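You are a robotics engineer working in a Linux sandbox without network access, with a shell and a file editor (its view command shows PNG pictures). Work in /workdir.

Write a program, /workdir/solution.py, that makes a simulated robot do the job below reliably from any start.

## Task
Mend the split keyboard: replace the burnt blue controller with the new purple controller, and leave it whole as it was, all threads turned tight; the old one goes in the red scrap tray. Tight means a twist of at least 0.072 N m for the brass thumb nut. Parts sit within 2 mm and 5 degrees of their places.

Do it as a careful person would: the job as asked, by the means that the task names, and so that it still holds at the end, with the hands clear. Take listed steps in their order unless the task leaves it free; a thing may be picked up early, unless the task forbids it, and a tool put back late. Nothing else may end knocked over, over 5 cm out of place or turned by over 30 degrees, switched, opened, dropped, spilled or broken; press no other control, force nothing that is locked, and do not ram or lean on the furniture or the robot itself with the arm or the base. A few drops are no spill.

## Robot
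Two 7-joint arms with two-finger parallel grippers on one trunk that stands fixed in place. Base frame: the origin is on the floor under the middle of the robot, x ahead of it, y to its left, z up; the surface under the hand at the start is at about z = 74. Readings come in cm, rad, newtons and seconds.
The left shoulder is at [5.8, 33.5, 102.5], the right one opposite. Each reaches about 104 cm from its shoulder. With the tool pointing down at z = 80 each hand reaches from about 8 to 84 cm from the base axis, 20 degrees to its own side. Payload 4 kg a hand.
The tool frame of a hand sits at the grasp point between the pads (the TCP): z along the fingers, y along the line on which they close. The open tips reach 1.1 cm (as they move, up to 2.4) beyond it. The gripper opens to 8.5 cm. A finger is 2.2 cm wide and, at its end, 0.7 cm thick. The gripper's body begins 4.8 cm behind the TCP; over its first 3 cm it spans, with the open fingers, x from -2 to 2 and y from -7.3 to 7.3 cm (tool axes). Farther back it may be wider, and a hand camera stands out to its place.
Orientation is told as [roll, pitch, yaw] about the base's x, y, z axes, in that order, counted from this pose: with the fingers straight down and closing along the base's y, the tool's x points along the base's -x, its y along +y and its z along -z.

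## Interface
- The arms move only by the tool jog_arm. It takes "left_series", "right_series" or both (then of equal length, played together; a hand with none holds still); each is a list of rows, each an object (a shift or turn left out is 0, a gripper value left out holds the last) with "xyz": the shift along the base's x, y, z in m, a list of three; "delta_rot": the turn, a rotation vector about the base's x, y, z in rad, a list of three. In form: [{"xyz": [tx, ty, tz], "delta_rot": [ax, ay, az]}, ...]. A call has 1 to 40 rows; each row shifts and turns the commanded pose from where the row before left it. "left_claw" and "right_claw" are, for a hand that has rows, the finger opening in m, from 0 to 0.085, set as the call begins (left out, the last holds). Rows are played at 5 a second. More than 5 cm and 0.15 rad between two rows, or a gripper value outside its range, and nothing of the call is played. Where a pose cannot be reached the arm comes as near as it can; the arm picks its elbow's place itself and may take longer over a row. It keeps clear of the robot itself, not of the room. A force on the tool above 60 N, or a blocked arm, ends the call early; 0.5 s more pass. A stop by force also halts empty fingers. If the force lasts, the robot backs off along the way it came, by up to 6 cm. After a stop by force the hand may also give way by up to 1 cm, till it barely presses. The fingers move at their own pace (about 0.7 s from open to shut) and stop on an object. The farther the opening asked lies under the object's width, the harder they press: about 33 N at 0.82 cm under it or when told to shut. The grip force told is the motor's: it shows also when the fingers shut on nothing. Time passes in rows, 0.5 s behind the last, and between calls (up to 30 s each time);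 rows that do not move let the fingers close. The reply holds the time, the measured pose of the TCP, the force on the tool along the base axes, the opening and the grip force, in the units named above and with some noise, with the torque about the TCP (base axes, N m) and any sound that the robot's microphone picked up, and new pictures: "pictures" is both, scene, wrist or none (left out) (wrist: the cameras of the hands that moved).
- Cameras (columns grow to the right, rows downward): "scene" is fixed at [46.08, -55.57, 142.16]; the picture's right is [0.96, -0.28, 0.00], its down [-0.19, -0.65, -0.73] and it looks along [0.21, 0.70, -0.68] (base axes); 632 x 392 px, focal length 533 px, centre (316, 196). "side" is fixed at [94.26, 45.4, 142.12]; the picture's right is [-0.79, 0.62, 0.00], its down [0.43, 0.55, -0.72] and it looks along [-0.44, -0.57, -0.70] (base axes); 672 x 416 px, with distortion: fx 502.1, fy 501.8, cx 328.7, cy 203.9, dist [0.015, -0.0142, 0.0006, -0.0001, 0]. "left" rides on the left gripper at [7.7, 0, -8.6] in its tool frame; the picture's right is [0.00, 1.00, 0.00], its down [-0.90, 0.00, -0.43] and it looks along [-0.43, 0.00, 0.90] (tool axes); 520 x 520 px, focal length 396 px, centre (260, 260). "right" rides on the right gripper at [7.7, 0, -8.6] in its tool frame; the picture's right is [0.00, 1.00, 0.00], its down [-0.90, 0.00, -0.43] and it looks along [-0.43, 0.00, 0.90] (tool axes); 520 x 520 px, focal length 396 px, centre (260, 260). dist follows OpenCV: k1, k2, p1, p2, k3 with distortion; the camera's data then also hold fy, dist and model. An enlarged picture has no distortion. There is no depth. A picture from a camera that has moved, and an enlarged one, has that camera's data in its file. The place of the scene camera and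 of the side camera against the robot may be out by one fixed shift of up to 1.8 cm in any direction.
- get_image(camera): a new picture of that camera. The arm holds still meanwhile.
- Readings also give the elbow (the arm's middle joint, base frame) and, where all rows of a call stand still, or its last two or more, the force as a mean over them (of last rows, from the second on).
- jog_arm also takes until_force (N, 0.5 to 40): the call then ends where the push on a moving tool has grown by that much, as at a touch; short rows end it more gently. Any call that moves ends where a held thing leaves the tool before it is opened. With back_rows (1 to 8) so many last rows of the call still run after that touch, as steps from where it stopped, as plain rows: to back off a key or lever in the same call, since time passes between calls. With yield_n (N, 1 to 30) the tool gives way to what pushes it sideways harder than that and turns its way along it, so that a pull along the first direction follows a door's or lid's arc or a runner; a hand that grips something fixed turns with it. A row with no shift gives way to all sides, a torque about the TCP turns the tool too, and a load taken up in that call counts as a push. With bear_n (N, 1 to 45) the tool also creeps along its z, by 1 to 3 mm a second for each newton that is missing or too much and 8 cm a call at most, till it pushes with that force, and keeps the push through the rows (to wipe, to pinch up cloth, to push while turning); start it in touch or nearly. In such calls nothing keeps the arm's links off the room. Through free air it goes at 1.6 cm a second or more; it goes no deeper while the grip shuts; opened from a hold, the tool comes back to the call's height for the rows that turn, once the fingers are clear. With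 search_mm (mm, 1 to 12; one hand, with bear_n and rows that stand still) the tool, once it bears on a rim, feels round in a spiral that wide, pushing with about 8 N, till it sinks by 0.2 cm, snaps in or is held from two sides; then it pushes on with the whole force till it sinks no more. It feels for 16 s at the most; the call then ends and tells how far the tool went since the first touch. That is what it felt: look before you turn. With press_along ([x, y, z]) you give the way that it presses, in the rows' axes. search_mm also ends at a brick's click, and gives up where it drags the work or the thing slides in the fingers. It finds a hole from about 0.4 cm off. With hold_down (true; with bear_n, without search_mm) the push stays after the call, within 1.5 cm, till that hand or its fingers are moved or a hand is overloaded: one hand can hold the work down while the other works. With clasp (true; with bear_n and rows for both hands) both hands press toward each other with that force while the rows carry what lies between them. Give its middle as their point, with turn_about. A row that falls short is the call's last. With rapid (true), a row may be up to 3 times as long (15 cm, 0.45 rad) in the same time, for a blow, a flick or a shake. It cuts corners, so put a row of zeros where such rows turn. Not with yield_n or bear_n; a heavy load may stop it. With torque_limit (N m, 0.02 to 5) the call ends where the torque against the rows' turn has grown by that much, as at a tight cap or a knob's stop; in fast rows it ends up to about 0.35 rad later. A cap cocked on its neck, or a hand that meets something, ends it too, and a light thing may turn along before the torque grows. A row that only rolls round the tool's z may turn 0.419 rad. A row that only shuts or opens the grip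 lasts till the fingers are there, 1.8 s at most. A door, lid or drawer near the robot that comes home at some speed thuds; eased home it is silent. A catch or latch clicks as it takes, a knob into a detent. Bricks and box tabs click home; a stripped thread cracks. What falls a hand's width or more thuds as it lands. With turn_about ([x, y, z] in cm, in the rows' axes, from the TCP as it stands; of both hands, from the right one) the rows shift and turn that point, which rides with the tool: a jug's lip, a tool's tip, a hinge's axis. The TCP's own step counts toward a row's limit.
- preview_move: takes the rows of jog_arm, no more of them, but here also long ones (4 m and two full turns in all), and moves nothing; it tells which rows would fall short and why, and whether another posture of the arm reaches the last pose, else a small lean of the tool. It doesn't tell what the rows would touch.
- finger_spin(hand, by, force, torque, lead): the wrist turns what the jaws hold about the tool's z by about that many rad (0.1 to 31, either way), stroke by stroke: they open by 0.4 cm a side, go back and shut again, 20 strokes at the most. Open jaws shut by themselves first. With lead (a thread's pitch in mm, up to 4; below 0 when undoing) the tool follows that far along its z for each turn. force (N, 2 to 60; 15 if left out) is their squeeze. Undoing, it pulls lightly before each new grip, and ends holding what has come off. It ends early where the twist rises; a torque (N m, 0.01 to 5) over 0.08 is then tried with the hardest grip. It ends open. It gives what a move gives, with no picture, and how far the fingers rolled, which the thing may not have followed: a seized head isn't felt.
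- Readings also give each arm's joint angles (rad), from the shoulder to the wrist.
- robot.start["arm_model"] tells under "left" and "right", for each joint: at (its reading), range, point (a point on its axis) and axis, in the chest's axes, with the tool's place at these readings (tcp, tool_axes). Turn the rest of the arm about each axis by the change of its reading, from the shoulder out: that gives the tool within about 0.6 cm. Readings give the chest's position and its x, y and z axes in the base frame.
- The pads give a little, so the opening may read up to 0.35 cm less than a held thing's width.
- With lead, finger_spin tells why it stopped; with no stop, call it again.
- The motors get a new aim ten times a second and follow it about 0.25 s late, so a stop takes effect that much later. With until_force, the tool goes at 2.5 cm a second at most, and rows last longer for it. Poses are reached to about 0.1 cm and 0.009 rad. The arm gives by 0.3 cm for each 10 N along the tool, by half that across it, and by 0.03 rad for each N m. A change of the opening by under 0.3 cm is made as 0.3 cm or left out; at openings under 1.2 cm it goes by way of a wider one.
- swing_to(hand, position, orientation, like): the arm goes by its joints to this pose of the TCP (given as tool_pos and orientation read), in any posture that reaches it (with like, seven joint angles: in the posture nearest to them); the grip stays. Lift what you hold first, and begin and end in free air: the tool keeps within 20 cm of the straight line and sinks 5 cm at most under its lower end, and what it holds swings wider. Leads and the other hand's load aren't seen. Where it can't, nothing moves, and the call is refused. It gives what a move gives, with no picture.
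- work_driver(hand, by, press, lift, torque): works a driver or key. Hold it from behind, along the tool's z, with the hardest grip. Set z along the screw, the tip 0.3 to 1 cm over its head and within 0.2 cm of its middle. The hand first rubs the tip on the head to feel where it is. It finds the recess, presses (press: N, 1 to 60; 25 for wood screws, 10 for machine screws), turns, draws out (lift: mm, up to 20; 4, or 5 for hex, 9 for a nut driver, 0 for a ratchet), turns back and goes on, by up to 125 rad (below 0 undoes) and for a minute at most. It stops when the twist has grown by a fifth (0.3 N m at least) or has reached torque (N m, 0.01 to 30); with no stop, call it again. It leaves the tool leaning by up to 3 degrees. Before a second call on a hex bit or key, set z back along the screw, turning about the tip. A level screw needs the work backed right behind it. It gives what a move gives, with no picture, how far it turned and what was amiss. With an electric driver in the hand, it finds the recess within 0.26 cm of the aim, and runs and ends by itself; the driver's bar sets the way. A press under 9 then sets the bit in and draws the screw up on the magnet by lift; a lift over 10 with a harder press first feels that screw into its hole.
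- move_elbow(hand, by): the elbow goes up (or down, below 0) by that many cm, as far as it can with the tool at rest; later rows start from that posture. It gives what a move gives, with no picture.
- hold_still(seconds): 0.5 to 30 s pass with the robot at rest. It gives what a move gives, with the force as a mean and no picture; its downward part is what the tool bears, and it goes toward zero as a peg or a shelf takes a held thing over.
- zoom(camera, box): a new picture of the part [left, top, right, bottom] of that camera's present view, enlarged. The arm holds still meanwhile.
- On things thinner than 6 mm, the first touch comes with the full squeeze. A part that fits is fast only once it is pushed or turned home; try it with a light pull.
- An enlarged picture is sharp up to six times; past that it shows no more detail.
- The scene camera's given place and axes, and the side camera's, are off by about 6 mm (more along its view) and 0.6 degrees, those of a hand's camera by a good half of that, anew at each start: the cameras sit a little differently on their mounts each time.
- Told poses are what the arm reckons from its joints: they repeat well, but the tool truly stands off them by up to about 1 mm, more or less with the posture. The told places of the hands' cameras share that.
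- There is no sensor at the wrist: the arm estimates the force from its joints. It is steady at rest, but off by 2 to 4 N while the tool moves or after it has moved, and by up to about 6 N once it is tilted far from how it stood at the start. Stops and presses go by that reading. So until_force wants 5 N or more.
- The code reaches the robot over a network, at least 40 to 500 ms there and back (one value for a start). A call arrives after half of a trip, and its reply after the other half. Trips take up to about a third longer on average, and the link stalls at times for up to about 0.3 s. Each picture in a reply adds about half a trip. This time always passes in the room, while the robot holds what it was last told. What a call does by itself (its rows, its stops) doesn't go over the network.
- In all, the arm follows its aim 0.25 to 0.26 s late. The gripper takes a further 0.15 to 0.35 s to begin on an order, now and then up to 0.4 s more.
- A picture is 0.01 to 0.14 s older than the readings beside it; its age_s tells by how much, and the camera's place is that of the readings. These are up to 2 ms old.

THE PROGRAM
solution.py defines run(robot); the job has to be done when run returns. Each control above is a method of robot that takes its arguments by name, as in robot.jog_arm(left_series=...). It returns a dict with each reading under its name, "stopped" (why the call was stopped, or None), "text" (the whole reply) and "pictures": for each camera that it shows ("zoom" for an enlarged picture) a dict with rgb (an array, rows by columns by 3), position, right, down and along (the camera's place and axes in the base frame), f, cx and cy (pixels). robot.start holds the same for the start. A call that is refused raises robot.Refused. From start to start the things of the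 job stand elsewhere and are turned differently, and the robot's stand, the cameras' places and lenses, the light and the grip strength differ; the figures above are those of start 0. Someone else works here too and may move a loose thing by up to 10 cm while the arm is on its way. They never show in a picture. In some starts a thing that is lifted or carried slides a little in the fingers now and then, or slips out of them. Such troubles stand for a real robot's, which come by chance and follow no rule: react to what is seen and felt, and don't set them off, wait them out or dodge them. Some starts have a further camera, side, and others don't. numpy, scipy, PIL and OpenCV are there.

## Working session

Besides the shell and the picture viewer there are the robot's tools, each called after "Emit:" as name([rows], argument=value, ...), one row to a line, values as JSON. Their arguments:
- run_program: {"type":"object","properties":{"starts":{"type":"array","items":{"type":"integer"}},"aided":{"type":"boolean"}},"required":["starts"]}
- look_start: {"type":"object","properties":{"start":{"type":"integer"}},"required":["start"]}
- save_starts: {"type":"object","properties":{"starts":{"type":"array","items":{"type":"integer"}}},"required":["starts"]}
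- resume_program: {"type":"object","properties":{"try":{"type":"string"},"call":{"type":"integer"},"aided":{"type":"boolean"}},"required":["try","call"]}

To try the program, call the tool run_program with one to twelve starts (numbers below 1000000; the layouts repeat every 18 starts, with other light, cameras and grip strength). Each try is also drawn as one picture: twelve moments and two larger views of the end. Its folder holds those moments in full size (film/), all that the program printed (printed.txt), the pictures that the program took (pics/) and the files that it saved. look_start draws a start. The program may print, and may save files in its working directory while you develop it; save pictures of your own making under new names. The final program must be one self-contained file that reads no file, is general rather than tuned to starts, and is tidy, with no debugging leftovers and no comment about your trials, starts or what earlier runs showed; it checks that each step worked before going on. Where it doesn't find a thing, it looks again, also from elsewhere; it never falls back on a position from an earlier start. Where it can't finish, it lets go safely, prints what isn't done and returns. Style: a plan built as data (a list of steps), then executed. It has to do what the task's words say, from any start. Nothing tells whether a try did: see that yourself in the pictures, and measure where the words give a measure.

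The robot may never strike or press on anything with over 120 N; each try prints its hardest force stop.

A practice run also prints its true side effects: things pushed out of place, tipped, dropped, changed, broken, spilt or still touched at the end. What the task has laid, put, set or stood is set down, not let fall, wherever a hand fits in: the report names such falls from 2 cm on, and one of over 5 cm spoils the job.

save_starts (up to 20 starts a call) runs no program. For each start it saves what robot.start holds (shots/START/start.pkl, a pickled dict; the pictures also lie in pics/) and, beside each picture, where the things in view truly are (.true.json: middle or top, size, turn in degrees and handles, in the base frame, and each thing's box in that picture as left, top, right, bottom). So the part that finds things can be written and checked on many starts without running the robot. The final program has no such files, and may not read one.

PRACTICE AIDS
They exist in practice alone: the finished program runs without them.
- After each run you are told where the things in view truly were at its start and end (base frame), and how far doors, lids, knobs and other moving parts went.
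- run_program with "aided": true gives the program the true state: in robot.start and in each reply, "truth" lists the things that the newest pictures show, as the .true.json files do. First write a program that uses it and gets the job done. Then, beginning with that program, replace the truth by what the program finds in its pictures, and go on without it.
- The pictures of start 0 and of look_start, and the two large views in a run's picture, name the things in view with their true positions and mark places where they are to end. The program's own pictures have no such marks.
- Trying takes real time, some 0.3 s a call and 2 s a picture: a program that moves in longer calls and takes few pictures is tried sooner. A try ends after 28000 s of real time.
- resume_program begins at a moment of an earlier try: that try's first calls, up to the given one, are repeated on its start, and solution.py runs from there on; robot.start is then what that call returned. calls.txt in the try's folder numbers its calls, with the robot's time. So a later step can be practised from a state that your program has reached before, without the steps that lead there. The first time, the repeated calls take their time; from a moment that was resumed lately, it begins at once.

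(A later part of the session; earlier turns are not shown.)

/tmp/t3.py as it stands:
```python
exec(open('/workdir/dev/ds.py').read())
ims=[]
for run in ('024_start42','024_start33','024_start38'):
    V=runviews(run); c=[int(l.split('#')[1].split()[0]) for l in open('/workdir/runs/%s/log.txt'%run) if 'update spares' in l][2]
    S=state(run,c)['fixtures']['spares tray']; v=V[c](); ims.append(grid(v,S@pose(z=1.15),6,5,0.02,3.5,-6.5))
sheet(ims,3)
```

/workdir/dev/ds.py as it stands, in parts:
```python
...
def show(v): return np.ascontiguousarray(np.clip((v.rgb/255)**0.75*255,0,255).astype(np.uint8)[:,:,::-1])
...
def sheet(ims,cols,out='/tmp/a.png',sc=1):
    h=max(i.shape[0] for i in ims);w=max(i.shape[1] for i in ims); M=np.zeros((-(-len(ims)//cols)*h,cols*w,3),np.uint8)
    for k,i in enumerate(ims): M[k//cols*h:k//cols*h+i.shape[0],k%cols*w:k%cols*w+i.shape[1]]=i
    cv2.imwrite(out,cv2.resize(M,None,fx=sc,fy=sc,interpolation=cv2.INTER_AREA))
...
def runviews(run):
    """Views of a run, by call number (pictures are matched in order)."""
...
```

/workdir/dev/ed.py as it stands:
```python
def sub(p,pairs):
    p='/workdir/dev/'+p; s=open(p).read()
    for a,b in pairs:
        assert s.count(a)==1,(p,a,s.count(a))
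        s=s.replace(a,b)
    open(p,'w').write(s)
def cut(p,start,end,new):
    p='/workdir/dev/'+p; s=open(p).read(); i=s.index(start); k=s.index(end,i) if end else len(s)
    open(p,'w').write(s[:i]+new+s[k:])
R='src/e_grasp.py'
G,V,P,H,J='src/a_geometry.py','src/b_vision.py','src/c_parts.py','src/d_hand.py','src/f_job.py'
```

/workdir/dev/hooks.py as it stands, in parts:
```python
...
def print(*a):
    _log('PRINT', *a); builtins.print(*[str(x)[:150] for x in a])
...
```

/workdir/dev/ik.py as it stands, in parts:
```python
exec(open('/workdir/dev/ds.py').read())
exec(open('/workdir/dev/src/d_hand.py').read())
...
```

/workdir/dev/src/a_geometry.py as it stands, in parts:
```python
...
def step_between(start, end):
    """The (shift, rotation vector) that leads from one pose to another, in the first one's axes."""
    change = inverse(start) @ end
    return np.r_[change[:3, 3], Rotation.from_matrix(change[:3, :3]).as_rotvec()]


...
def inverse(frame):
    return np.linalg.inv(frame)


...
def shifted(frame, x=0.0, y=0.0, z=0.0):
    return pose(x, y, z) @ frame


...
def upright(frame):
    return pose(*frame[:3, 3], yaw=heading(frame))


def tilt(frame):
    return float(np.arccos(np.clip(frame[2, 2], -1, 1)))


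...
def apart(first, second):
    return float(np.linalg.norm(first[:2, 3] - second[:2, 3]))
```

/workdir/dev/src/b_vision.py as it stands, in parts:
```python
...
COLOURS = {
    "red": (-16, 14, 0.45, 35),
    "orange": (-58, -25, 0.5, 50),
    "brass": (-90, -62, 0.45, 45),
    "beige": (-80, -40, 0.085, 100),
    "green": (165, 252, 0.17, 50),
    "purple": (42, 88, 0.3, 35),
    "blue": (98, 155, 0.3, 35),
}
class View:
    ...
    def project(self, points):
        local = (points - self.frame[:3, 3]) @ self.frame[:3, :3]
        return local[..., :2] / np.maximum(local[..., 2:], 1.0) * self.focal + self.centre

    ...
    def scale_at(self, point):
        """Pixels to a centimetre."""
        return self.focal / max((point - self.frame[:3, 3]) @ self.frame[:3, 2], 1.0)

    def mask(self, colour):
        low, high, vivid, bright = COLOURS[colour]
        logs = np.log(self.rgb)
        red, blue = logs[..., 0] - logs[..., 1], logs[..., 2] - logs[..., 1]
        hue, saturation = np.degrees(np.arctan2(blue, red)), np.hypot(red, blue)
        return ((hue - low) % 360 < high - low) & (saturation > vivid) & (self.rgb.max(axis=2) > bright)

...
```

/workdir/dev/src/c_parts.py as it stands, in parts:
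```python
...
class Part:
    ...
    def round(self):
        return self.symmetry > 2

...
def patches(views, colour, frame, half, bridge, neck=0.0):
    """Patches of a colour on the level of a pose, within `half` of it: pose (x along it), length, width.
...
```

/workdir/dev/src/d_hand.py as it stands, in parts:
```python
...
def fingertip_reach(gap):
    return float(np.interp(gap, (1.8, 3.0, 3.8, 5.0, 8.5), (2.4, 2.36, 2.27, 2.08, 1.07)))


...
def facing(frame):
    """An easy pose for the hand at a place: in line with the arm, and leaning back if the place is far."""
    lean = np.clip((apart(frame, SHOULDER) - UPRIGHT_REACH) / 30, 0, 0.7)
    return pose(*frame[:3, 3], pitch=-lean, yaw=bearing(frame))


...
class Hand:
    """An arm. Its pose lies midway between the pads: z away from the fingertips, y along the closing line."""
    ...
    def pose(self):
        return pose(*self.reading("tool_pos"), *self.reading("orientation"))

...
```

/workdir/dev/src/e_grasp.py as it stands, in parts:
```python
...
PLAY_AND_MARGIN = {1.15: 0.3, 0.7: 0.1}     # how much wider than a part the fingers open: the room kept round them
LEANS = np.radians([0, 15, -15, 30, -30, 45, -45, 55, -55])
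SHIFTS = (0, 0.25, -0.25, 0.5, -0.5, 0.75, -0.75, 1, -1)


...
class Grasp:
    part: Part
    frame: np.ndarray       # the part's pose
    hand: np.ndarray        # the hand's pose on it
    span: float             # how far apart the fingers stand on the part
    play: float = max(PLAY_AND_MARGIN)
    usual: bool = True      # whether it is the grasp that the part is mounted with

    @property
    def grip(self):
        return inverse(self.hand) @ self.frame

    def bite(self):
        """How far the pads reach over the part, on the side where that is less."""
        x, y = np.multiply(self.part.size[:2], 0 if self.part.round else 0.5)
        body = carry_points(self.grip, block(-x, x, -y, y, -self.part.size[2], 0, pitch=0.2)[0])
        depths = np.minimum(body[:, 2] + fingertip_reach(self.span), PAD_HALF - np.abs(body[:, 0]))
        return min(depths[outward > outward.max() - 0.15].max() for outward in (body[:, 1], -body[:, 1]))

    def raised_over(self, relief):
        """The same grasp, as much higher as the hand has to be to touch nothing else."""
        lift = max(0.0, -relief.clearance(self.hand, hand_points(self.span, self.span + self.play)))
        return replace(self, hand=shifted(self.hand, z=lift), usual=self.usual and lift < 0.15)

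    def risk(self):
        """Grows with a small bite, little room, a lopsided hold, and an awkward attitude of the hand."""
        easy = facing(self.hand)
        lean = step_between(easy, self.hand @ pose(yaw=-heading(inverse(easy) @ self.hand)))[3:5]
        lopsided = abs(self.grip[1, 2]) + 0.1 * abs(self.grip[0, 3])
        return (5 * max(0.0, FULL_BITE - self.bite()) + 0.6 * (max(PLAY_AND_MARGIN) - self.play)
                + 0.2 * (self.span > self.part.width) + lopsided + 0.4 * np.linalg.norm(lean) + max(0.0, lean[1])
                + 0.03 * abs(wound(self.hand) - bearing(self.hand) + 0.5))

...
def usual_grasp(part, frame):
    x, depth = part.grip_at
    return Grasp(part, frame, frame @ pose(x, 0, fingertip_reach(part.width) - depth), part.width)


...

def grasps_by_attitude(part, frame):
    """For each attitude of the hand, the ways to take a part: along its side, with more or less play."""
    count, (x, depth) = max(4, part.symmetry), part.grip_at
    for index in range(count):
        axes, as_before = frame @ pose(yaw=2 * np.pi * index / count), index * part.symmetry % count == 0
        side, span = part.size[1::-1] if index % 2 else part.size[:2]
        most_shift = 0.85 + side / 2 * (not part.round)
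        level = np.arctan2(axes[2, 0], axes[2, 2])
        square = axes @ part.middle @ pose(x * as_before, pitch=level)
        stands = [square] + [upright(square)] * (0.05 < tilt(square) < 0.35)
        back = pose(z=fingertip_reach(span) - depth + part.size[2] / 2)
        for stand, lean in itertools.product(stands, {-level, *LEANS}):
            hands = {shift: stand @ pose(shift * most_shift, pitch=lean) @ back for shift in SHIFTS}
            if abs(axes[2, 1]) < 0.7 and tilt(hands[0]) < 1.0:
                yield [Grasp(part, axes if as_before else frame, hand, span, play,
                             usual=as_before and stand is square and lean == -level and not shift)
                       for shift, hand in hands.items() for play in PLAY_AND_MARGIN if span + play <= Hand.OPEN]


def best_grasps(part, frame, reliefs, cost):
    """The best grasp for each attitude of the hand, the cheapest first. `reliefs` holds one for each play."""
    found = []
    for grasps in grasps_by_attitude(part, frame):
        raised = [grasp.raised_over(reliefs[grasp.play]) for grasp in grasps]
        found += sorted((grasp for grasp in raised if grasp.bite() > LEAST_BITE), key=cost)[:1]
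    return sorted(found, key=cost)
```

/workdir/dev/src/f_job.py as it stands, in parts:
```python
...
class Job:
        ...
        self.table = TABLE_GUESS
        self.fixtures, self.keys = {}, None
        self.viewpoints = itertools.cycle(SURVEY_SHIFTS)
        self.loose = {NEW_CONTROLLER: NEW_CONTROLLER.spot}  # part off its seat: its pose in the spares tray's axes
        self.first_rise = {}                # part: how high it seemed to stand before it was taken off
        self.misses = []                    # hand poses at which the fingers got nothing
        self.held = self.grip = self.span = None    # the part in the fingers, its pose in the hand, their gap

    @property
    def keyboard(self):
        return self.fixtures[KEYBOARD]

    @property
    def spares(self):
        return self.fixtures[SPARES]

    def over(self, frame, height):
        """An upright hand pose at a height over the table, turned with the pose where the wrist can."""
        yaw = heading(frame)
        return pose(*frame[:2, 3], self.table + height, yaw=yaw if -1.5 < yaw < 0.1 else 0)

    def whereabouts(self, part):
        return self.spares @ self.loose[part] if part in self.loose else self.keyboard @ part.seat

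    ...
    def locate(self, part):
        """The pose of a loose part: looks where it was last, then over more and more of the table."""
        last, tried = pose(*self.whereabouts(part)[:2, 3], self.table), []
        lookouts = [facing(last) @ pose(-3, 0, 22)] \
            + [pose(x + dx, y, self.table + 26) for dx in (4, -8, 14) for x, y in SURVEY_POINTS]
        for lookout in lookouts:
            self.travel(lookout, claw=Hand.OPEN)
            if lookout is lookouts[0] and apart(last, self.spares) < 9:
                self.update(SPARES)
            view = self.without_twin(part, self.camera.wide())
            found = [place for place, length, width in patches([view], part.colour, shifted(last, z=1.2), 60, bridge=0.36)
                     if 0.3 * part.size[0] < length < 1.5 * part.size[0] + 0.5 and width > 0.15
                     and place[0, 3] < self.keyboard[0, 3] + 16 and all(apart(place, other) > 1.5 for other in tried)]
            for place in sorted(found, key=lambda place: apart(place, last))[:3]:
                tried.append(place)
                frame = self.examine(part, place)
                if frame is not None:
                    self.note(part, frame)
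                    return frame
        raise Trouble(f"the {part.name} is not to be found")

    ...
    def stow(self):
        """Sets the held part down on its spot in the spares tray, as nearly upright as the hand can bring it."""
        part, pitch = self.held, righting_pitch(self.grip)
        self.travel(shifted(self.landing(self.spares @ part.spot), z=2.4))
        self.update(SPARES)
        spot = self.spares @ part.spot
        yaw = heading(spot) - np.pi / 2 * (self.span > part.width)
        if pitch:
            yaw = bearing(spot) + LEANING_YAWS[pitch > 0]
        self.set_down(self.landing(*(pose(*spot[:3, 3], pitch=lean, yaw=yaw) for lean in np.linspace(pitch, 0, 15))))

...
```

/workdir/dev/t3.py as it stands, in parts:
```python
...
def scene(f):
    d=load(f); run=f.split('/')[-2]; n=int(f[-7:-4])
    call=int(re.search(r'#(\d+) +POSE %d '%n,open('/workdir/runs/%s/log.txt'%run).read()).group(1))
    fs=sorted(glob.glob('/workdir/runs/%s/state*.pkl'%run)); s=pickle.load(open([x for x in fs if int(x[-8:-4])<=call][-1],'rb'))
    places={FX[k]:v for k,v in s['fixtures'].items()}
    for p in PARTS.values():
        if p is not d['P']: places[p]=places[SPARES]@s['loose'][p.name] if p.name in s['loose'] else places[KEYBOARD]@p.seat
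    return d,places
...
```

View /tmp/a.png

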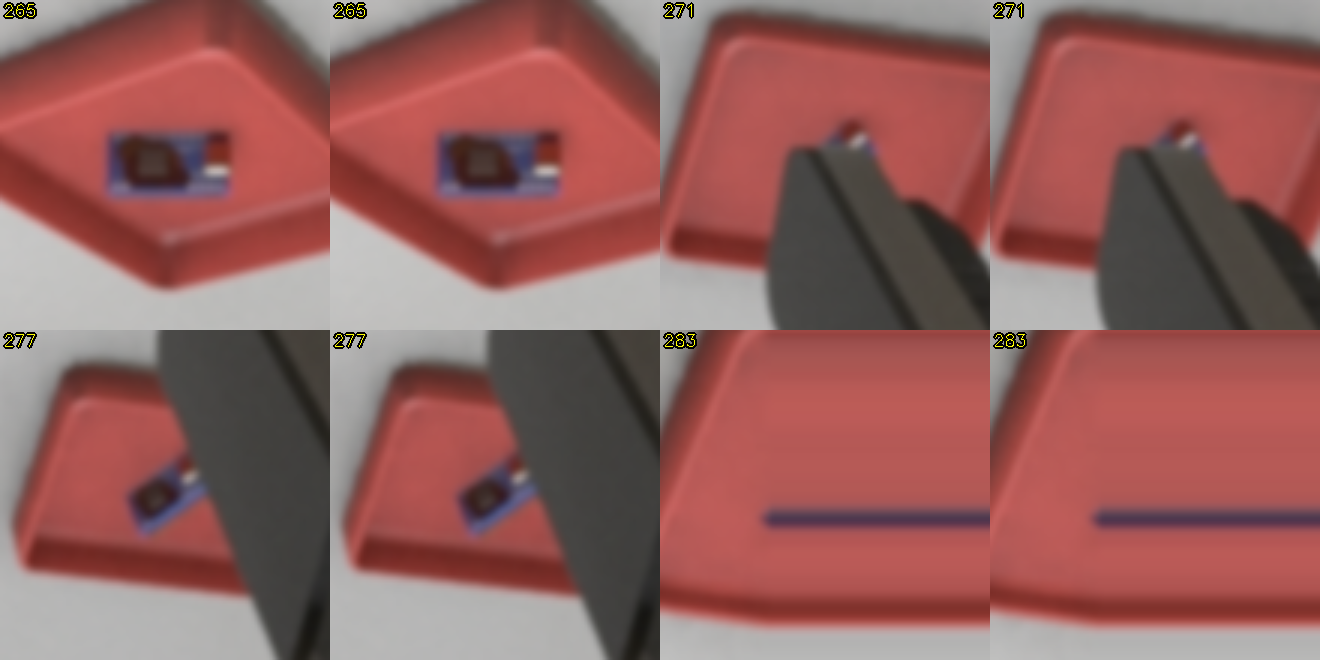

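```bash
cd /workdir && cat > /tmp/s2.py <<'E'
exec(open('/workdir/dev/ds.py').read())
import re
def hs(v):
    L=np.log(v.rgb); r,b=L[...,0]-L[...,1],L[...,2]-L[...,1]; return np.degrees(np.arctan2(b,r)),np.hypot(r,b)
ims=[]
for run in sorted(glob.glob('runs/03[02]_*')):
    run=run[5:]; log=open('runs/%s/log.txt'%run).read()
    m=[x for x in re.finditer(r'#(\d+) +locate burnt controller -> \[([^\]]*)\]',log)]
    if not m: continue
    c=int(m[-1].group(1))-6; p=np.array(m[-1].group(2).split()[:3],float)
    if run=='032_start7': c,p=265,np.array([64.7,32.4,75.3])
    rv=runviews(run); v=rv[c](); q=v.project(p); h,s=hs(v); yy,xx=np.mgrid[:520,:520]; near=np.hypot(xx-q[0],yy-q[1])<2.2*v.scale_at(p)
    out=run
    for lo in (98,85,70):
        COLOURS['blue']=(lo,155,0.3,35); P=[(l,w) for a,l,w in patches([v],'blue',pose(*p),5,0.36) if l>0.99]
        out+=' | %d: n%4d %s'%(lo,(v.mask('blue')&near).sum(),np.round(P,1).tolist() and ' '.join('%.1fx%.1f'%x for x in P))
    # purple under the widened band
    print(out); ims.append(cv2.resize(cv2.getRectSubPix(show(v),(80,80),tuple(map(float,q))),(200,200)))
sheet(ims,6)
E
python /tmp/s2.py
```

```text
030_start44 | 98: n 253 1.6x1.4 1.5x0.5 | 85: n 271 1.6x1.5 1.6x0.6 | 70: n 287 1.6x1.6 1.7x0.6
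030_start45 | 98: n 252 1.5x1.5 1.6x0.7 | 85: n 263 1.5x1.5 1.6x0.8 | 70: n 271 1.6x1.5 1.7x0.8
030_start46 | 98: n 232 1.5x1.4 1.5x0.7 | 85: n 257 1.7x1.4 1.6x0.8 | 70: n 267 1.7x1.5 1.7x0.8
030_start47 | 98: n 241 1.4x1.4 1.5x0.8 | 85: n 268 1.6x1.4 1.6x0.8 | 70: n 275 1.6x1.4 1.7x0.8
030_start48 | 98: n 248 1.6x1.4 1.4x0.5 | 85: n 261 1.7x1.4 1.6x0.5 | 70: n 267 1.7x1.4 1.6x0.5
030_start49 | 98: n 228 1.5x1.4 1.6x0.5 | 85: n 252 1.5x1.5 1.6x0.6 | 70: n 258 1.6x1.5 1.6x0.6
030_start50 | 98: n 248 1.5x1.5 1.6x0.6 | 85: n 265 1.6x1.5 1.7x0.7 | 70: n 286 1.6x1.5 1.7x0.8
030_start51 | 98: n 251 1.5x1.4 1.6x0.6 | 85: n 275 1.5x1.5 1.6x0.6 | 70: n 284 1.6x1.5 1.7x0.7
030_start52 | 98: n 237 1.5x1.5 1.5x0.6 | 85: n 249 1.6x1.5 1.7x0.6 | 70: n 270 1.6x1.5 1.7x0.7
030_start53 | 98: n 242 1.5x1.4 1.6x0.7 | 85: n 272 1.6x1.4 1.6x0.8 | 70: n 286 1.6x1.5 1.7x0.8
030_start54 | 98: n 253 1.5x1.4 1.5x0.6 | 85: n 265 1.5x1.4 1.7x0.6 | 70: n 275 1.6x1.4 1.8x0.6
032_start12 | 98: n 221 1.4x1.4 1.4x0.5 | 85: n 243 1.5x1.4 1.6x0.5 | 70: n 254 1.5x1.5 1.6x0.6
032_start4 | 98: n 568 3.5x1.5 | 85: n 596 3.6x1.5 | 70: n 610 3.6x1.5
032_start5 | 98: n 424 3.2x1.3 | 85: n 466 3.1x1.6 | 70: n 526 3.3x1.7
032_start7 | 98: n   0 [] | 85: n  27 1.6x0.3 | 70: n  80 2.7x0.7
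032_start8 | 98: n 247 1.5x1.4 1.3x0.5 | 85: n 257 1.6x1.4 1.5x0.5 | 70: n 281 1.6x1.6 1.6x0.6
032_start9 | 98: n 233 1.5x1.4 1.5x0.8 | 85: n 248 1.5x1.4 1.5x0.8 | 70: n 271 1.6x1.5 1.6x0.9
```

```bash
cd /workdir && python - <<'E'
exec(open('dev/ed.py').read())
sub(V,[('"purple": (42, 88, 0.3, 35)','"purple": (42, 85, 0.3, 35)'),('"blue": (98, 155, 0.3, 35)','"blue": (85, 155, 0.3, 35)')])
cut(R,"def grasps_by_attitude(","def best_grasps(",'''def stances(part, frame):
    """The ways to stand the fingers round a part: the part's pose, a pose between the fingers, their gap."""
    count = max(4, part.symmetry)
    for index in range(count):
        axes, as_before = frame @ pose(yaw=2 * np.pi * index / count), index * part.symmetry % count == 0
        side, span = part.size[1::-1] if index % 2 else part.size[:2]
        level = np.arctan2(axes[2, 0], axes[2, 2])
        square = axes @ part.middle @ pose(part.grip_at[0] * as_before, pitch=level)
        seen_as = axes if as_before else frame
        if abs(axes[2, 1]) < 0.7:
            yield seen_as, square, span
        if 0.05 < tilt(square) < 0.35:
            yield seen_as, upright(square), span
        if span > side and tilt(square) < 0.35:
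            for skew in (-SKEW, SKEW):
                yield seen_as, square @ pose(yaw=skew), (span + span * np.cos(SKEW) + side * np.sin(SKEW)) / 2


def grasps_by_attitude(part, frame):
    """For each attitude of the hand, the ways to take a part: along its side, with more or less play."""
    for seen_as, stance, span in stances(part, frame):
        side = part.size[span > part.width]
        most_shift = 0.85 + side / 2 * (not part.round)
        back = pose(z=fingertip_reach(span) - part.grip_at[1] + part.size[2] / 2)
        square_on = np.arctan2(*(inverse(stance) @ seen_as)[[0, 2], 2])
        for lean in {square_on, *LEANS}:
            hands = [stance @ pose(shift * most_shift, pitch=lean) @ back for shift in SHIFTS]
            if tilt(hands[0]) < 1.0:
                yield [Grasp(part, seen_as, hand, span, play)
                       for hand in hands for play in PLAY_AND_MARGIN if span + play <= Hand.OPEN]


''')
sub(R,[("""    usual: bool = True      # whether it is the grasp that the part is mounted with
""",""),
("""    def bite(self):""",'''    @property
    def usual(self):
        """Whether it is, or nearly, the grasp that the part is mounted with."""
        miss = step_between(usual_grasp(self.part, self.frame).hand, self.hand)
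        return np.linalg.norm(miss[:3]) < 0.15 and np.linalg.norm(miss[3:]) < 0.03

    def bite(self):'''),
("return replace(self, hand=shifted(self.hand, z=lift), usual=self.usual and lift < 0.15)","return replace(self, hand=shifted(self.hand, z=lift))"),
("lopsided = abs(self.grip[1, 2]) + 0.1 * abs(self.grip[0, 3])","lopsided = 2 * np.sort(np.abs(self.grip[1, :3]))[:2].sum() + 0.1 * abs(self.grip[0, 3])"),
("SHIFTS = (0, 0.25, -0.25, 0.5, -0.5, 0.75, -0.75, 1, -1)\n","SHIFTS, SKEW = (0, 0.25, -0.25, 0.5, -0.5, 0.75, -0.75, 1, -1), 0.35\n"),
("side = part.size[span > part.width]","side = part.size[1 if span > part.width else 0]"),
])
sub(J,[("""            for place in sorted(found, key=lambda place: apart(place, last))[:3]:
""","""            for place in sorted(found, key=lambda place: apart(place, last))[:3] + [last] * (lookout is lookouts[0]):
"""),
("last, tried = pose(*self.whereabouts(part)[:2, 3], self.table), []","last, tried = pose(*self.whereabouts(part)[:2, 3], self.table + 1.2), []"),
("facing(last) @ pose(-3, 0, 22)]","facing(last) @ pose(-3, 0, 21)]"),
("shifted(last, z=1.2), 60, bridge=0.36)","last, 60, bridge=0.36)"),
("LEANING_YAWS[pitch > 0]","LEANING_YAWS[1 if pitch > 0 else 0]"),
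])
E
time python dev/t3.py '*' '02[89]' > /tmp/o1.txt; grep -E "NO GRASP|none|7 burnt| U " /tmp/o1.txt;  python dev/t3.py '*' '032' > /tmp/o2.txt; grep -E "NO GRASP|none|8 display| U |span (3.5|3.9)" /tmp/o2.txt; wc -l /tmp/o?.txt
```

```text
1 far_thu124 t  0/  0 n208 hand [ 0.  0. -9.] span 1.6 play 1.1 U bite 0.95 risk 0.14 det 0.00 pitch 0 resid 0 2.6s
1 near_th039 t  0/  0 n203 hand [  0.   0. -21.] span 1.6 play 1.1 U bite 0.95 risk 0.14 det 0.00 pitch 0 resid 0 3.0s
7 burnt_c065 t173/171 n 10 hand [  12.  -54. -101.] span 3.3 play 0.7 - bite 0.16 risk 3.16 det 1.82 pitch 64 resid 56 0.8s
7 burnt_c066 t173/168 n 10 hand [  19.  -54. -107.] span 3.3 play 0.7 - bite 0.11 risk 3.35 det 1.87 pitch 64 resid 57 0.8s
7 burnt_c067 t173/170 n 10 hand [  15.  -54. -104.] span 3.3 play 0.7 - bite 0.16 risk 3.12 det 1.83 pitch 64 resid 56 0.9s
7 burnt_c068 t173/173 n 10 hand [  11.  -55. -100.] span 3.3 play 0.7 - bite 0.10 risk 3.46 det 1.89 pitch 64 resid 58 0.8s
7 burnt_c069 t173/171 n 12 hand [  13.  -54. -102.] span 3.3 play 0.7 - bite 0.17 risk 3.08 det 1.84 pitch 64 resid 57 0.9s
7 burnt_c070 t173/171 n  8 hand [  13.  -54. -102.] span 3.3 play 0.7 - bite 0.15 risk 3.23 det 1.85 pitch 64 resid 57 0.5s
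7 burnt_c071 t173/171 n  8 hand [  13.  -54. -101.] span 3.3 play 0.7 - bite 0.14 risk 3.22 det 1.84 pitch 64 resid 56 0.5s
7 burnt_c072 t173/172 n 12 hand [  12.  -54. -100.] span 3.3 play 0.7 - bite 0.13 risk 3.27 det 1.86 pitch 64 resid 57 0.5s
7 burnt_c073 t173/170 n 12 hand [  15.  -54. -104.] span 3.3 play 0.7 - bite 0.18 risk 3.05 det 1.83 pitch 64 resid 56 0.5s
7 burnt_c074 t173/171 n  8 hand [  12.  -54. -102.] span 3.3 play 0.7 - bite 0.14 risk 3.28 det 1.83 pitch 64 resid 56 0.5s
7 burnt_c075 t173/171 n  8 hand [  12.  -54. -101.] span 3.3 play 0.7 - bite 0.12 risk 3.37 det 1.85 pitch 64 resid 56 0.4s
7 burnt_c076 t173/171 n  8 hand [  13.  -54. -103.] span 3.3 play 0.7 - bite 0.13 risk 3.27 det 1.86 pitch 64 resid 57 0.4s
5 near_th142 NO GRASP z 0.70 tilt 90
5 near_th144 NO GRASP z 0.66 tilt 90
8 burnt_c075 t  6/  0 n 18 hand [ 0.  0. -2.] span 1.8 play 1.1 U bite 0.45 risk 0.00 det 0.00 pitch 0 resid 0 0.3s
8 burnt_c080 t  6/  0 n 20 hand [ 0.  0. -3.] span 1.8 play 1.1 U bite 0.45 risk 0.00 det 0.00 pitch 0 resid 0 0.3s
8 display126 NO GRASP z 0.62 tilt 131
8 display127 NO GRASP z 0.59 tilt 131
8 display128 NO GRASP z 0.59 tilt 134
8 display129 t180/176 n  9 hand [ -1.  45. -88.] span 3.9 play 1.1 - bite 0.15 risk 2.85 det 2.30 pitch -49 resid 82 0.3s
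8 display130 t180/177 n  9 hand [ -1.  45. -89.] span 3.9 play 1.1 - bite 0.15 risk 2.83 det 2.32 pitch -49 resid 83 0.3s
8 display131 t180/178 n  9 hand [ -2.  45. -90.] span 3.9 play 1.1 - bite 0.18 risk 2.66 det 2.35 pitch -49 resid 85 0.3s
8 far_thu050 t  0/  0 n212 hand [  0.   0. -44.] span 1.6 play 1.1 U bite 0.95 risk 0.01 det 0.00 pitch 0 resid 0 2.4s
8 guard_0063 t  0/  0 n 35 hand [ 0.  0. -7.] span 3.8 play 1.1 U bite 0.65 risk 0.01 det 0.00 pitch 0 resid 0 0.4s
8 near_th039 t  0/  0 n204 hand [  0.   0. -10.] span 1.6 play 1.1 U bite 0.95 risk 0.00 det 0.00 pitch 0 resid 0 2.3s
9 far_thu045 none
   74 /tmp/o1.txt
   43 /tmp/o2.txt
  117 total
real	0m29.258s
user	0m56.378s
sys	0m0.468s
```

```bash
cd /workdir && ls dev dev/src && wc -l dev/src/*.py && cat dev/build.sh && cat dev/src/a_geometry.py
```

```text
dev:
base.py
build.sh
cal0.npy
ds.py
ed.py
geo.py
hooks.py
ik.py
mkresume.py
mont.py
old
ringcal.py
src
sum.sh
t1.py
t2.py
t3.py
t4.py
tor.sh
vt.py
x_drop.py
x_torture.py

dev/src:
a_geometry.py
b_vision.py
c_parts.py
d_hand.py
e_grasp.py
f_job.py
   79 dev/src/a_geometry.py
  286 dev/src/b_vision.py
  240 dev/src/c_parts.py
  241 dev/src/d_hand.py
  145 dev/src/e_grasp.py
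  522 dev/src/f_job.py
 1513 total
#!/bin/bash
# build.sh [final] [extra files...]
cd /workdir
if [ "$1" = final ]; then cat dev/src/*.py > solution.py; else cat dev/src/*.py dev/hooks.py "$@" > solution.py; fi
python -c "import ast;ast.parse(open('/workdir/solution.py').read())" && wc -l solution.py
import functools
import itertools
from dataclasses import dataclass, replace

import cv2
import numpy as np
from scipy.optimize import least_squares
from scipy.spatial.transform import Rotation

# ---------------------------------------------------------------- poses (4 x 4, cm and rad)


def pose(x=0.0, y=0.0, z=0.0, roll=0.0, pitch=0.0, yaw=0.0):
    frame = np.eye(4)
    frame[:3, :3] = Rotation.from_euler("xyz", [roll, pitch, yaw]).as_matrix()
    frame[:3, 3] = x, y, z
    return frame


def steps_to_poses(steps):
    """Turns rows of (shift, rotation vector) into poses."""
    steps = np.array(steps, float)
    frames = np.tile(np.eye(4), steps.shape[:-1] + (1, 1))
    frames[..., :3, :3] = Rotation.from_rotvec(steps[..., 3:]).as_matrix()
    frames[..., :3, 3] = steps[..., :3]
    return frames


def step_between(start, end):
    """The (shift, rotation vector) that leads from one pose to another, in the first one's axes."""
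    change = inverse(start) @ end
    return np.r_[change[:3, 3], Rotation.from_matrix(change[:3, :3]).as_rotvec()]


def mean_pose(frames):
    return frames[0] @ steps_to_poses(np.mean([step_between(frames[0], frame) for frame in frames], axis=0))


def inverse(frame):
    return np.linalg.inv(frame)


def carry_points(frame, points):
    return np.asarray(points, float) @ frame[..., :3, :3].swapaxes(-1, -2) + frame[..., None, :3, 3]


def foot(frame, points):
    """The height of the lowest of some points that ride with a pose."""
    return carry_points(frame, points)[:, 2].min()


def shifted(frame, x=0.0, y=0.0, z=0.0):
    return pose(x, y, z) @ frame


def at_height(frame, z):
    return shifted(frame, z=z - frame[2, 3])


def heading(frame):
    return float(np.arctan2(-frame[0, 1], frame[1, 1]))


def upright(frame):
    return pose(*frame[:3, 3], yaw=heading(frame))


def tilt(frame):
    return float(np.arccos(np.clip(frame[2, 2], -1, 1)))


def wrapped(angle, period=2 * np.pi):
    return (angle + period / 2) % period - period / 2


def apart(first, second):
    return float(np.linalg.norm(first[:2, 3] - second[:2, 3]))
```

```bash
cd /workdir && cat dev/src/b_vision.py
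```

```text
# ---------------------------------------------------------------- pictures

# Hue from, hue to (degrees in the plane of log R/G and log B/G), least saturation, least brightness.
COLOURS = {
    "red": (-16, 14, 0.45, 35),
    "orange": (-58, -25, 0.5, 50),
    "brass": (-90, -62, 0.45, 45),
    "beige": (-80, -40, 0.085, 100),
    "green": (165, 252, 0.17, 50),
    "purple": (42, 85, 0.3, 35),
    "blue": (85, 155, 0.3, 35),
}


class View:
    """A picture taken at a hand pose by the camera on its `mount`; `gains` undo the colour cast."""

    def __init__(self, picture, hand, mount, gains):
        self.hand, self.frame = hand, hand @ mount
        self.focal = picture["f"]
        self.centre = np.array([picture["cx"], picture["cy"]]) - 0.5
        self.rgb = cv2.GaussianBlur(np.float32(picture["rgb"] * gains), (0, 0), 1.0) + 4

    def project(self, points):
        local = (points - self.frame[:3, 3]) @ self.frame[:3, :3]
        return local[..., :2] / np.maximum(local[..., 2:], 1.0) * self.focal + self.centre

    def on_level(self, pixels, z):
        """Where the rays through these pixels meet the height z."""
        pixels = np.atleast_2d(pixels)
        rays = np.c_[(pixels - self.centre) / self.focal, np.ones(len(pixels))] @ self.frame[:3, :3].T
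        return self.frame[:3, 3] + rays * ((z - self.frame[2, 3]) / rays[:, 2:])

    def shows(self, pixels, margin=3):
        return np.all((pixels >= margin) & (pixels < np.array(self.rgb.shape[1::-1]) - margin), axis=-1)

    def scale_at(self, point):
        """Pixels to a centimetre."""
        return self.focal / max((point - self.frame[:3, 3]) @ self.frame[:3, 2], 1.0)

    def mask(self, colour):
        low, high, vivid, bright = COLOURS[colour]
        logs = np.log(self.rgb)
        red, blue = logs[..., 0] - logs[..., 1], logs[..., 2] - logs[..., 1]
        hue, saturation = np.degrees(np.arctan2(blue, red)), np.hypot(red, blue)
        return ((hue - low) % 360 < high - low) & (saturation > vivid) & (self.rgb.max(axis=2) > bright)

    def paint_out(self, points):
        cv2.fillConvexPoly(self.rgb, cv2.convexHull(np.int32(self.project(points))), (128, 128, 128))

    def from_above(self, image, frame, half_x, half_y, cell):
        """Resamples an image of this view on the xy plane of a pose: rows along x, columns along y."""
        x, y = np.meshgrid(spaced(half_x, cell), spaced(half_y, cell), indexing="ij")
        pixels = self.project(carry_points(frame, np.dstack([x, y, 0 * x])))
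        return cv2.remap(np.float32(image), np.float32(pixels), None, cv2.INTER_LINEAR)


def camera_pose(picture):
    frame = pose(*picture["position"])
    axes = np.array([picture["right"], picture["down"], picture["along"]], float).T
    frame[:3, :3] = Rotation.from_matrix(axes).as_matrix()
    return frame


def spaced(half, step):
    count = int(round(half / step))
    return np.arange(-count, count + 1) * step


# ---------------------------------------------------------------- edge models and their fit
# An edge sample is a row of: place (3), direction (3), tone (3), wall (1). Seen from above, the
# tone (weights on R, G, B) is stronger to the left of the direction. Where the wall below an edge
# faces the camera, the outline runs along the wall's foot.


def samples(points, directions, tone, wall):
    count = len(points)
    return np.c_[points, np.broadcast_to(directions, (count, 3)), np.tile(tone, (count, 1)), np.full(count, wall)]


def line(start, end, tone, wall=0.0, pitch=0.1):
    span = np.subtract(end, start, dtype=float)
    length = np.linalg.norm(span)
    count = max(2, int(length / pitch))
    return samples(start + np.outer((np.arange(count) + 0.5) / count, span), span / length, tone, wall)


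def rectangle(x0, x1, half_y, z, tone, wall=0.0, corner=0.06, pitch=0.1):
    x, y = (x0 + corner, x1 - corner), half_y - corner
    sides = [((x[0], -half_y), (x[1], -half_y)), ((x1, -y), (x1, y)),
             ((x[1], half_y), (x[0], half_y)), ((x0, y), (x0, -y))]
    return np.vstack([line((*start, z), (*end, z), tone, wall, pitch) for start, end in sides])


def circles(centres, radius, tone, wall=0.0, count=8):
    angles = (np.arange(count) + 0.5) * 2 * np.pi / count
    spokes = np.c_[np.cos(angles), np.sin(angles), np.zeros(count)]
    return np.vstack([samples(centre + radius * spokes, np.cross([0, 0, 1], spokes), tone, wall)
                      for centre in np.array(centres, float)])


def outline(model, frame, view):
    """The samples' places in the model's axes, their pixels, and the pixel direction toward the tone."""
    eye = carry_points(inverse(frame), view.frame[None, :3, 3])
    faces_eye = np.sum((eye - model[:, :3]) * np.cross(model[:, 3:6], [0, 0, 1]), axis=-1) > 0
    places = model[:, :3] - (faces_eye * model[:, 9])[..., None] * [0, 0, 1]
    pixels = view.project(carry_points(frame, places))
    along = view.project(carry_points(frame, places + 0.01 * model[:, 3:6])) - pixels
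    return places, pixels, along[..., ::-1] * [1, -1] / np.linalg.norm(along, axis=-1, keepdims=True)


def best_candidate(model, views, frames, blur):
    """Of many poses, the one whose edges lie best on those of the pictures, blurred by `blur` cm."""
    model = model[np.linspace(0, len(model) - 1, min(len(model), 160)).astype(int)]
    scores = np.zeros(len(frames))
    for view in views:
        sigma = max(1.0, blur * view.scale_at(frames[0, :3, 3]))
        logs = cv2.GaussianBlur(np.log(view.rgb), (0, 0), sigma)
        slopes = np.stack([np.gradient(logs, axis=1), np.gradient(logs, axis=0)], axis=2) * sigma
        for first in range(0, len(frames), 500):
            _, pixels, inward = outline(model, frames[first:first + 500], view)
            shown = view.shows(pixels)
            column, row = np.moveaxis(np.rint(pixels * shown[..., None]).astype(int), -1, 0)
            rise = np.einsum("mnac,mna,nc->mn", slopes[row, column], inward, model[:, 6:9])
            scores[first:first + 500] += np.mean(np.tanh(rise / 0.1) * shown, axis=1)
    return frames[np.argmax(scores)]


def match_edges(model, frame, view, reach):
    """Looks for each sample's edge within `reach` pixels; gives the places, and their edges as lines."""
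    places, pixels, inward = outline(model, frame, view)
    offsets = np.arange(-reach - 2.0, reach + 3.0)
    across = np.float32(pixels[:, None] + offsets[:, None] * inward[:, None])
    strips = cv2.remap(view.rgb, across, None, cv2.INTER_LINEAR, borderMode=cv2.BORDER_REPLICATE)
    slopes = (strips[:, 2:] - strips[:, :-2]) / strips.mean(axis=1, keepdims=True)
    rise = np.einsum("nsc,nc->ns", slopes, model[:, 6:9])
    peak = np.argmax(rise[:, 1:-1] * np.exp(-0.5 * (offsets[2:-2] / reach) ** 2), axis=1) + 1
    before, top, after = (rise[np.arange(len(rise)), peak + side] for side in (-1, 0, 1))
    offset = offsets[peak + 1] + np.clip(0.5 * (before - after) / np.minimum(before - 2 * top + after, -1e-6), -1, 1)
    found = (top > 0.05) & view.shows(pixels) & (np.abs(offset) < reach)
    return places[found], inward[found], (np.sum(pixels * inward, axis=1) + offset)[found]


def edge_errors(matches, frame, view):
    places, inward, levels = matches
    return np.sum(view.project(carry_points(frame, places)) * inward, axis=-1) - levels


def refine(model, views, frame, prior, spread):
    """Draws a pose onto the edges, held to `prior` within `spread`; gives it and the share of edges met."""
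    spread = np.maximum(spread, 1e-4)
    probes = steps_to_poses(np.vstack([np.zeros(6), 1e-4 * np.eye(6)]))
    for reach in (10, 10, 8, 8, 6, 5, 4, 3, 3, 3):
        matches = [match_edges(model, frame, view, reach) for view in views]
        for _ in range(3):
            errors = np.hstack([edge_errors(match, frame @ probes, view) for match, view in zip(matches, views)])
            weights = 1 / np.sqrt((1 + (errors[0] / (0.08 * reach ** 2)) ** 2) * max(1.0, errors.shape[1] / 30))
            system = np.vstack([(errors[1:] - errors[0]).T / 1e-4 * weights[:, None], np.diag(1 / spread)])
            wanted = np.r_[-errors[0] * weights, -step_between(prior, frame) / spread]
            frame = frame @ steps_to_poses(np.linalg.lstsq(system, wanted, rcond=None)[0])
    shown = sum(np.sum(view.shows(outline(model, frame, view)[1])) for view in views)
    return frame, np.sum(np.abs(errors[0]) < 2) / max(shown, 0.3 * len(model))


def fit(model, views, guess, spread, step=0.08):
    """The pose of a model within `spread` (shifts and turns in its own axes) of a guess."""
    spread = np.array(spread, float)
    size = np.abs(model[:, :3]).max(axis=0)
    levers = np.r_[1, 1, 1, size[1], size[0], size[:2].max()]
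    axes = [spaced(half, step / lever) if half * lever > step else [0] for half, lever in zip(spread, levers)]
    start = best_candidate(model, views, guess @ steps_to_poses(list(itertools.product(*axes))), step / 2)
    return max((refine(model, views, frame, guess, spread) for frame in (guess, start)), key=lambda found: found[1])


# ---------------------------------------------------------------- solid models and their fit
# A solid is a pair: points that span it, and its look. A part's solids are listed from the bottom up.

OWN_COLOUR, BLACK, HOLE, PLAIN = 1, 2, 3, 4


def block(x0, x1, y0, y1, z0, z1, look=PLAIN, pitch=0.5):
    axes = [np.linspace(low, high, int(np.ceil((high - low) / pitch)) + 1)
            for low, high in ((x0, x1), (y0, y1), (z0, z1))]
    return np.stack(np.meshgrid(*axes), axis=-1).reshape(-1, 3), look


def drum(x, y, radius, z0, z1, look=PLAIN):
    angles = np.arange(16) * np.pi / 8
    return np.array([(x + radius * np.cos(a), y + radius * np.sin(a), z) for a in angles for z in (z0, z1)]), look


def points_of(solids):
    return np.vstack([points for points, _ in solids])


def bridged(mask, reach):
    size = 2 * int(reach / 2) + 1
    disc = cv2.getStructuringElement(cv2.MORPH_ELLIPSE, (size, size))
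    return cv2.morphologyEx(np.uint8(mask), cv2.MORPH_CLOSE, disc)


class Silhouette:
    """The patch of a colour that a view shows nearest to a place; rates poses of a solid model against it."""
    SHRINK = 3

    def __init__(self, view, colour, place):
        self.view, scale = view, view.scale_at(place[:3, 3])
        coloured, brightness = bridged(view.mask(colour), 0.22 * scale), view.rgb.max(axis=2)
        outlines = cv2.findContours(bridged(coloured, 0.8 * scale), cv2.RETR_EXTERNAL, cv2.CHAIN_APPROX_SIMPLE)[0]
        aim = tuple(view.project(place[:3, 3]))
        self.outline = max((found for found in outlines if cv2.arcLength(found, True) > 2.5 * scale), default=None,
                           key=lambda found: cv2.pointPolygonTest(found, aim, True))
        if self.outline is not None:
            patch = coloured * cv2.drawContours(np.zeros_like(coloured), [self.outline], 0, 1, cv2.FILLED)
            dark = np.clip(2.0 - 3.0 * brightness / np.median(brightness[patch > 0]), 0, 1)
            self.patch = self.shrunk(patch)
            rewards = {OWN_COLOUR: coloured - 0.45, BLACK: 0.6 * dark - 0.25,
                       HOLE: 3 * np.maximum(dark, 1 - coloured) - 0.5}
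            glare = brightness > max(190, 1.3 * np.median(brightness), 0.9 * brightness.max())
            self.rewards = {look: self.shrunk(reward * (coloured | ~glare)) for look, reward in rewards.items()}

    def shrunk(self, image):
        return cv2.resize(np.float32(image), None, fx=1 / self.SHRINK, fy=1 / self.SHRINK, interpolation=cv2.INTER_AREA)

    def line_of_sight(self):
        along = self.view.on_level(cv2.minAreaRect(self.outline)[0], 0)[0] - self.view.frame[:3, 3]
        return self.view.frame[:3, 3], along / np.linalg.norm(along)

    def draw(self, solids, frame):
        canvas = np.zeros(self.patch.shape, np.uint8)
        from_above = (self.view.frame[:3, 3] - frame[:3, 3]) @ frame[:3, 2] > 0
        for points, look in solids if from_above else solids[::-1]:
            pixels = (self.view.project(carry_points(frame, points)) + 0.5) / self.SHRINK - 0.5
            cv2.fillConvexPoly(canvas, cv2.convexHull(np.int32(pixels * 16)), look, shift=4)
        return canvas

    def score(self, solids, frame):
        canvas = self.draw(solids, frame)
        return sum(np.sum(reward[canvas == look]) for look, reward in self.rewards.items())

    def agreement(self, solids, frame):
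        """The less of two shares: of the model's colour that lies in the patch, and of the patch that it covers."""
        canvas = self.draw(solids, frame)
        own = canvas == OWN_COLOUR
        return min(np.sum(self.patch[own]) / (np.sum(own) + 1), np.sum(self.patch[canvas > 0]) / np.sum(self.patch))


def meeting_point(lines):
    across = [np.eye(3) - np.outer(along, along) for _, along in lines]
    return np.linalg.solve(sum(across), sum(side @ origin for side, (origin, _) in zip(across, lines)))


def climb(score, frame, levers, steps):
    """Shifts and turns a pose, by each step (cm) in turn, for as long as its score rises."""
    best = score(frame)
    for step in steps:
        moves = steps_to_poses(np.vstack([np.eye(6), -np.eye(6)]) * step / np.r_[1, 1, 1, levers])
        for _ in range(6):
            before = best
            for move in moves:
                rating = score(frame @ move)
                if rating > best:
                    best, frame = rating, frame @ move
            if best == before:
                break
    return best, frame


def fit_solids(solids, middle, size, silhouettes, place):
    """The pose, any way up, of a solid model whose middle lies near a place."""
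    to_origin, levers = inverse(middle), np.array([size[1], size[0], size[0]]) / 2

    def score(frame):
        return sum(silhouette.score(solids, frame @ to_origin) for silhouette in silhouettes)

    def best_of(guesses, steps):
        return max((climb(score, guess, levers, steps) for guess in guesses), key=lambda result: result[0])[1]

    guesses = [max((place @ pose(0, 0, 0, roll, pitch, yaw) for yaw in np.arange(24) * np.pi / 12), key=score)
               for pitch in (0, -0.6, 0.6, -1.3, 1.3) for roll in np.radians([0, 180, 90, 270, 45, 135, 225, 315])]
    best = best_of(guesses[:4] + sorted(guesses[4:], key=score)[-5:], (0.3, 0.15, 0.08))
    for steps in ((0.15, 0.08), (0.08, 0.04, 0.02)):
        best = best_of([best, best @ pose(roll=np.pi), best @ pose(pitch=np.pi), best @ pose(yaw=np.pi)], steps)
    return best @ to_origin
```

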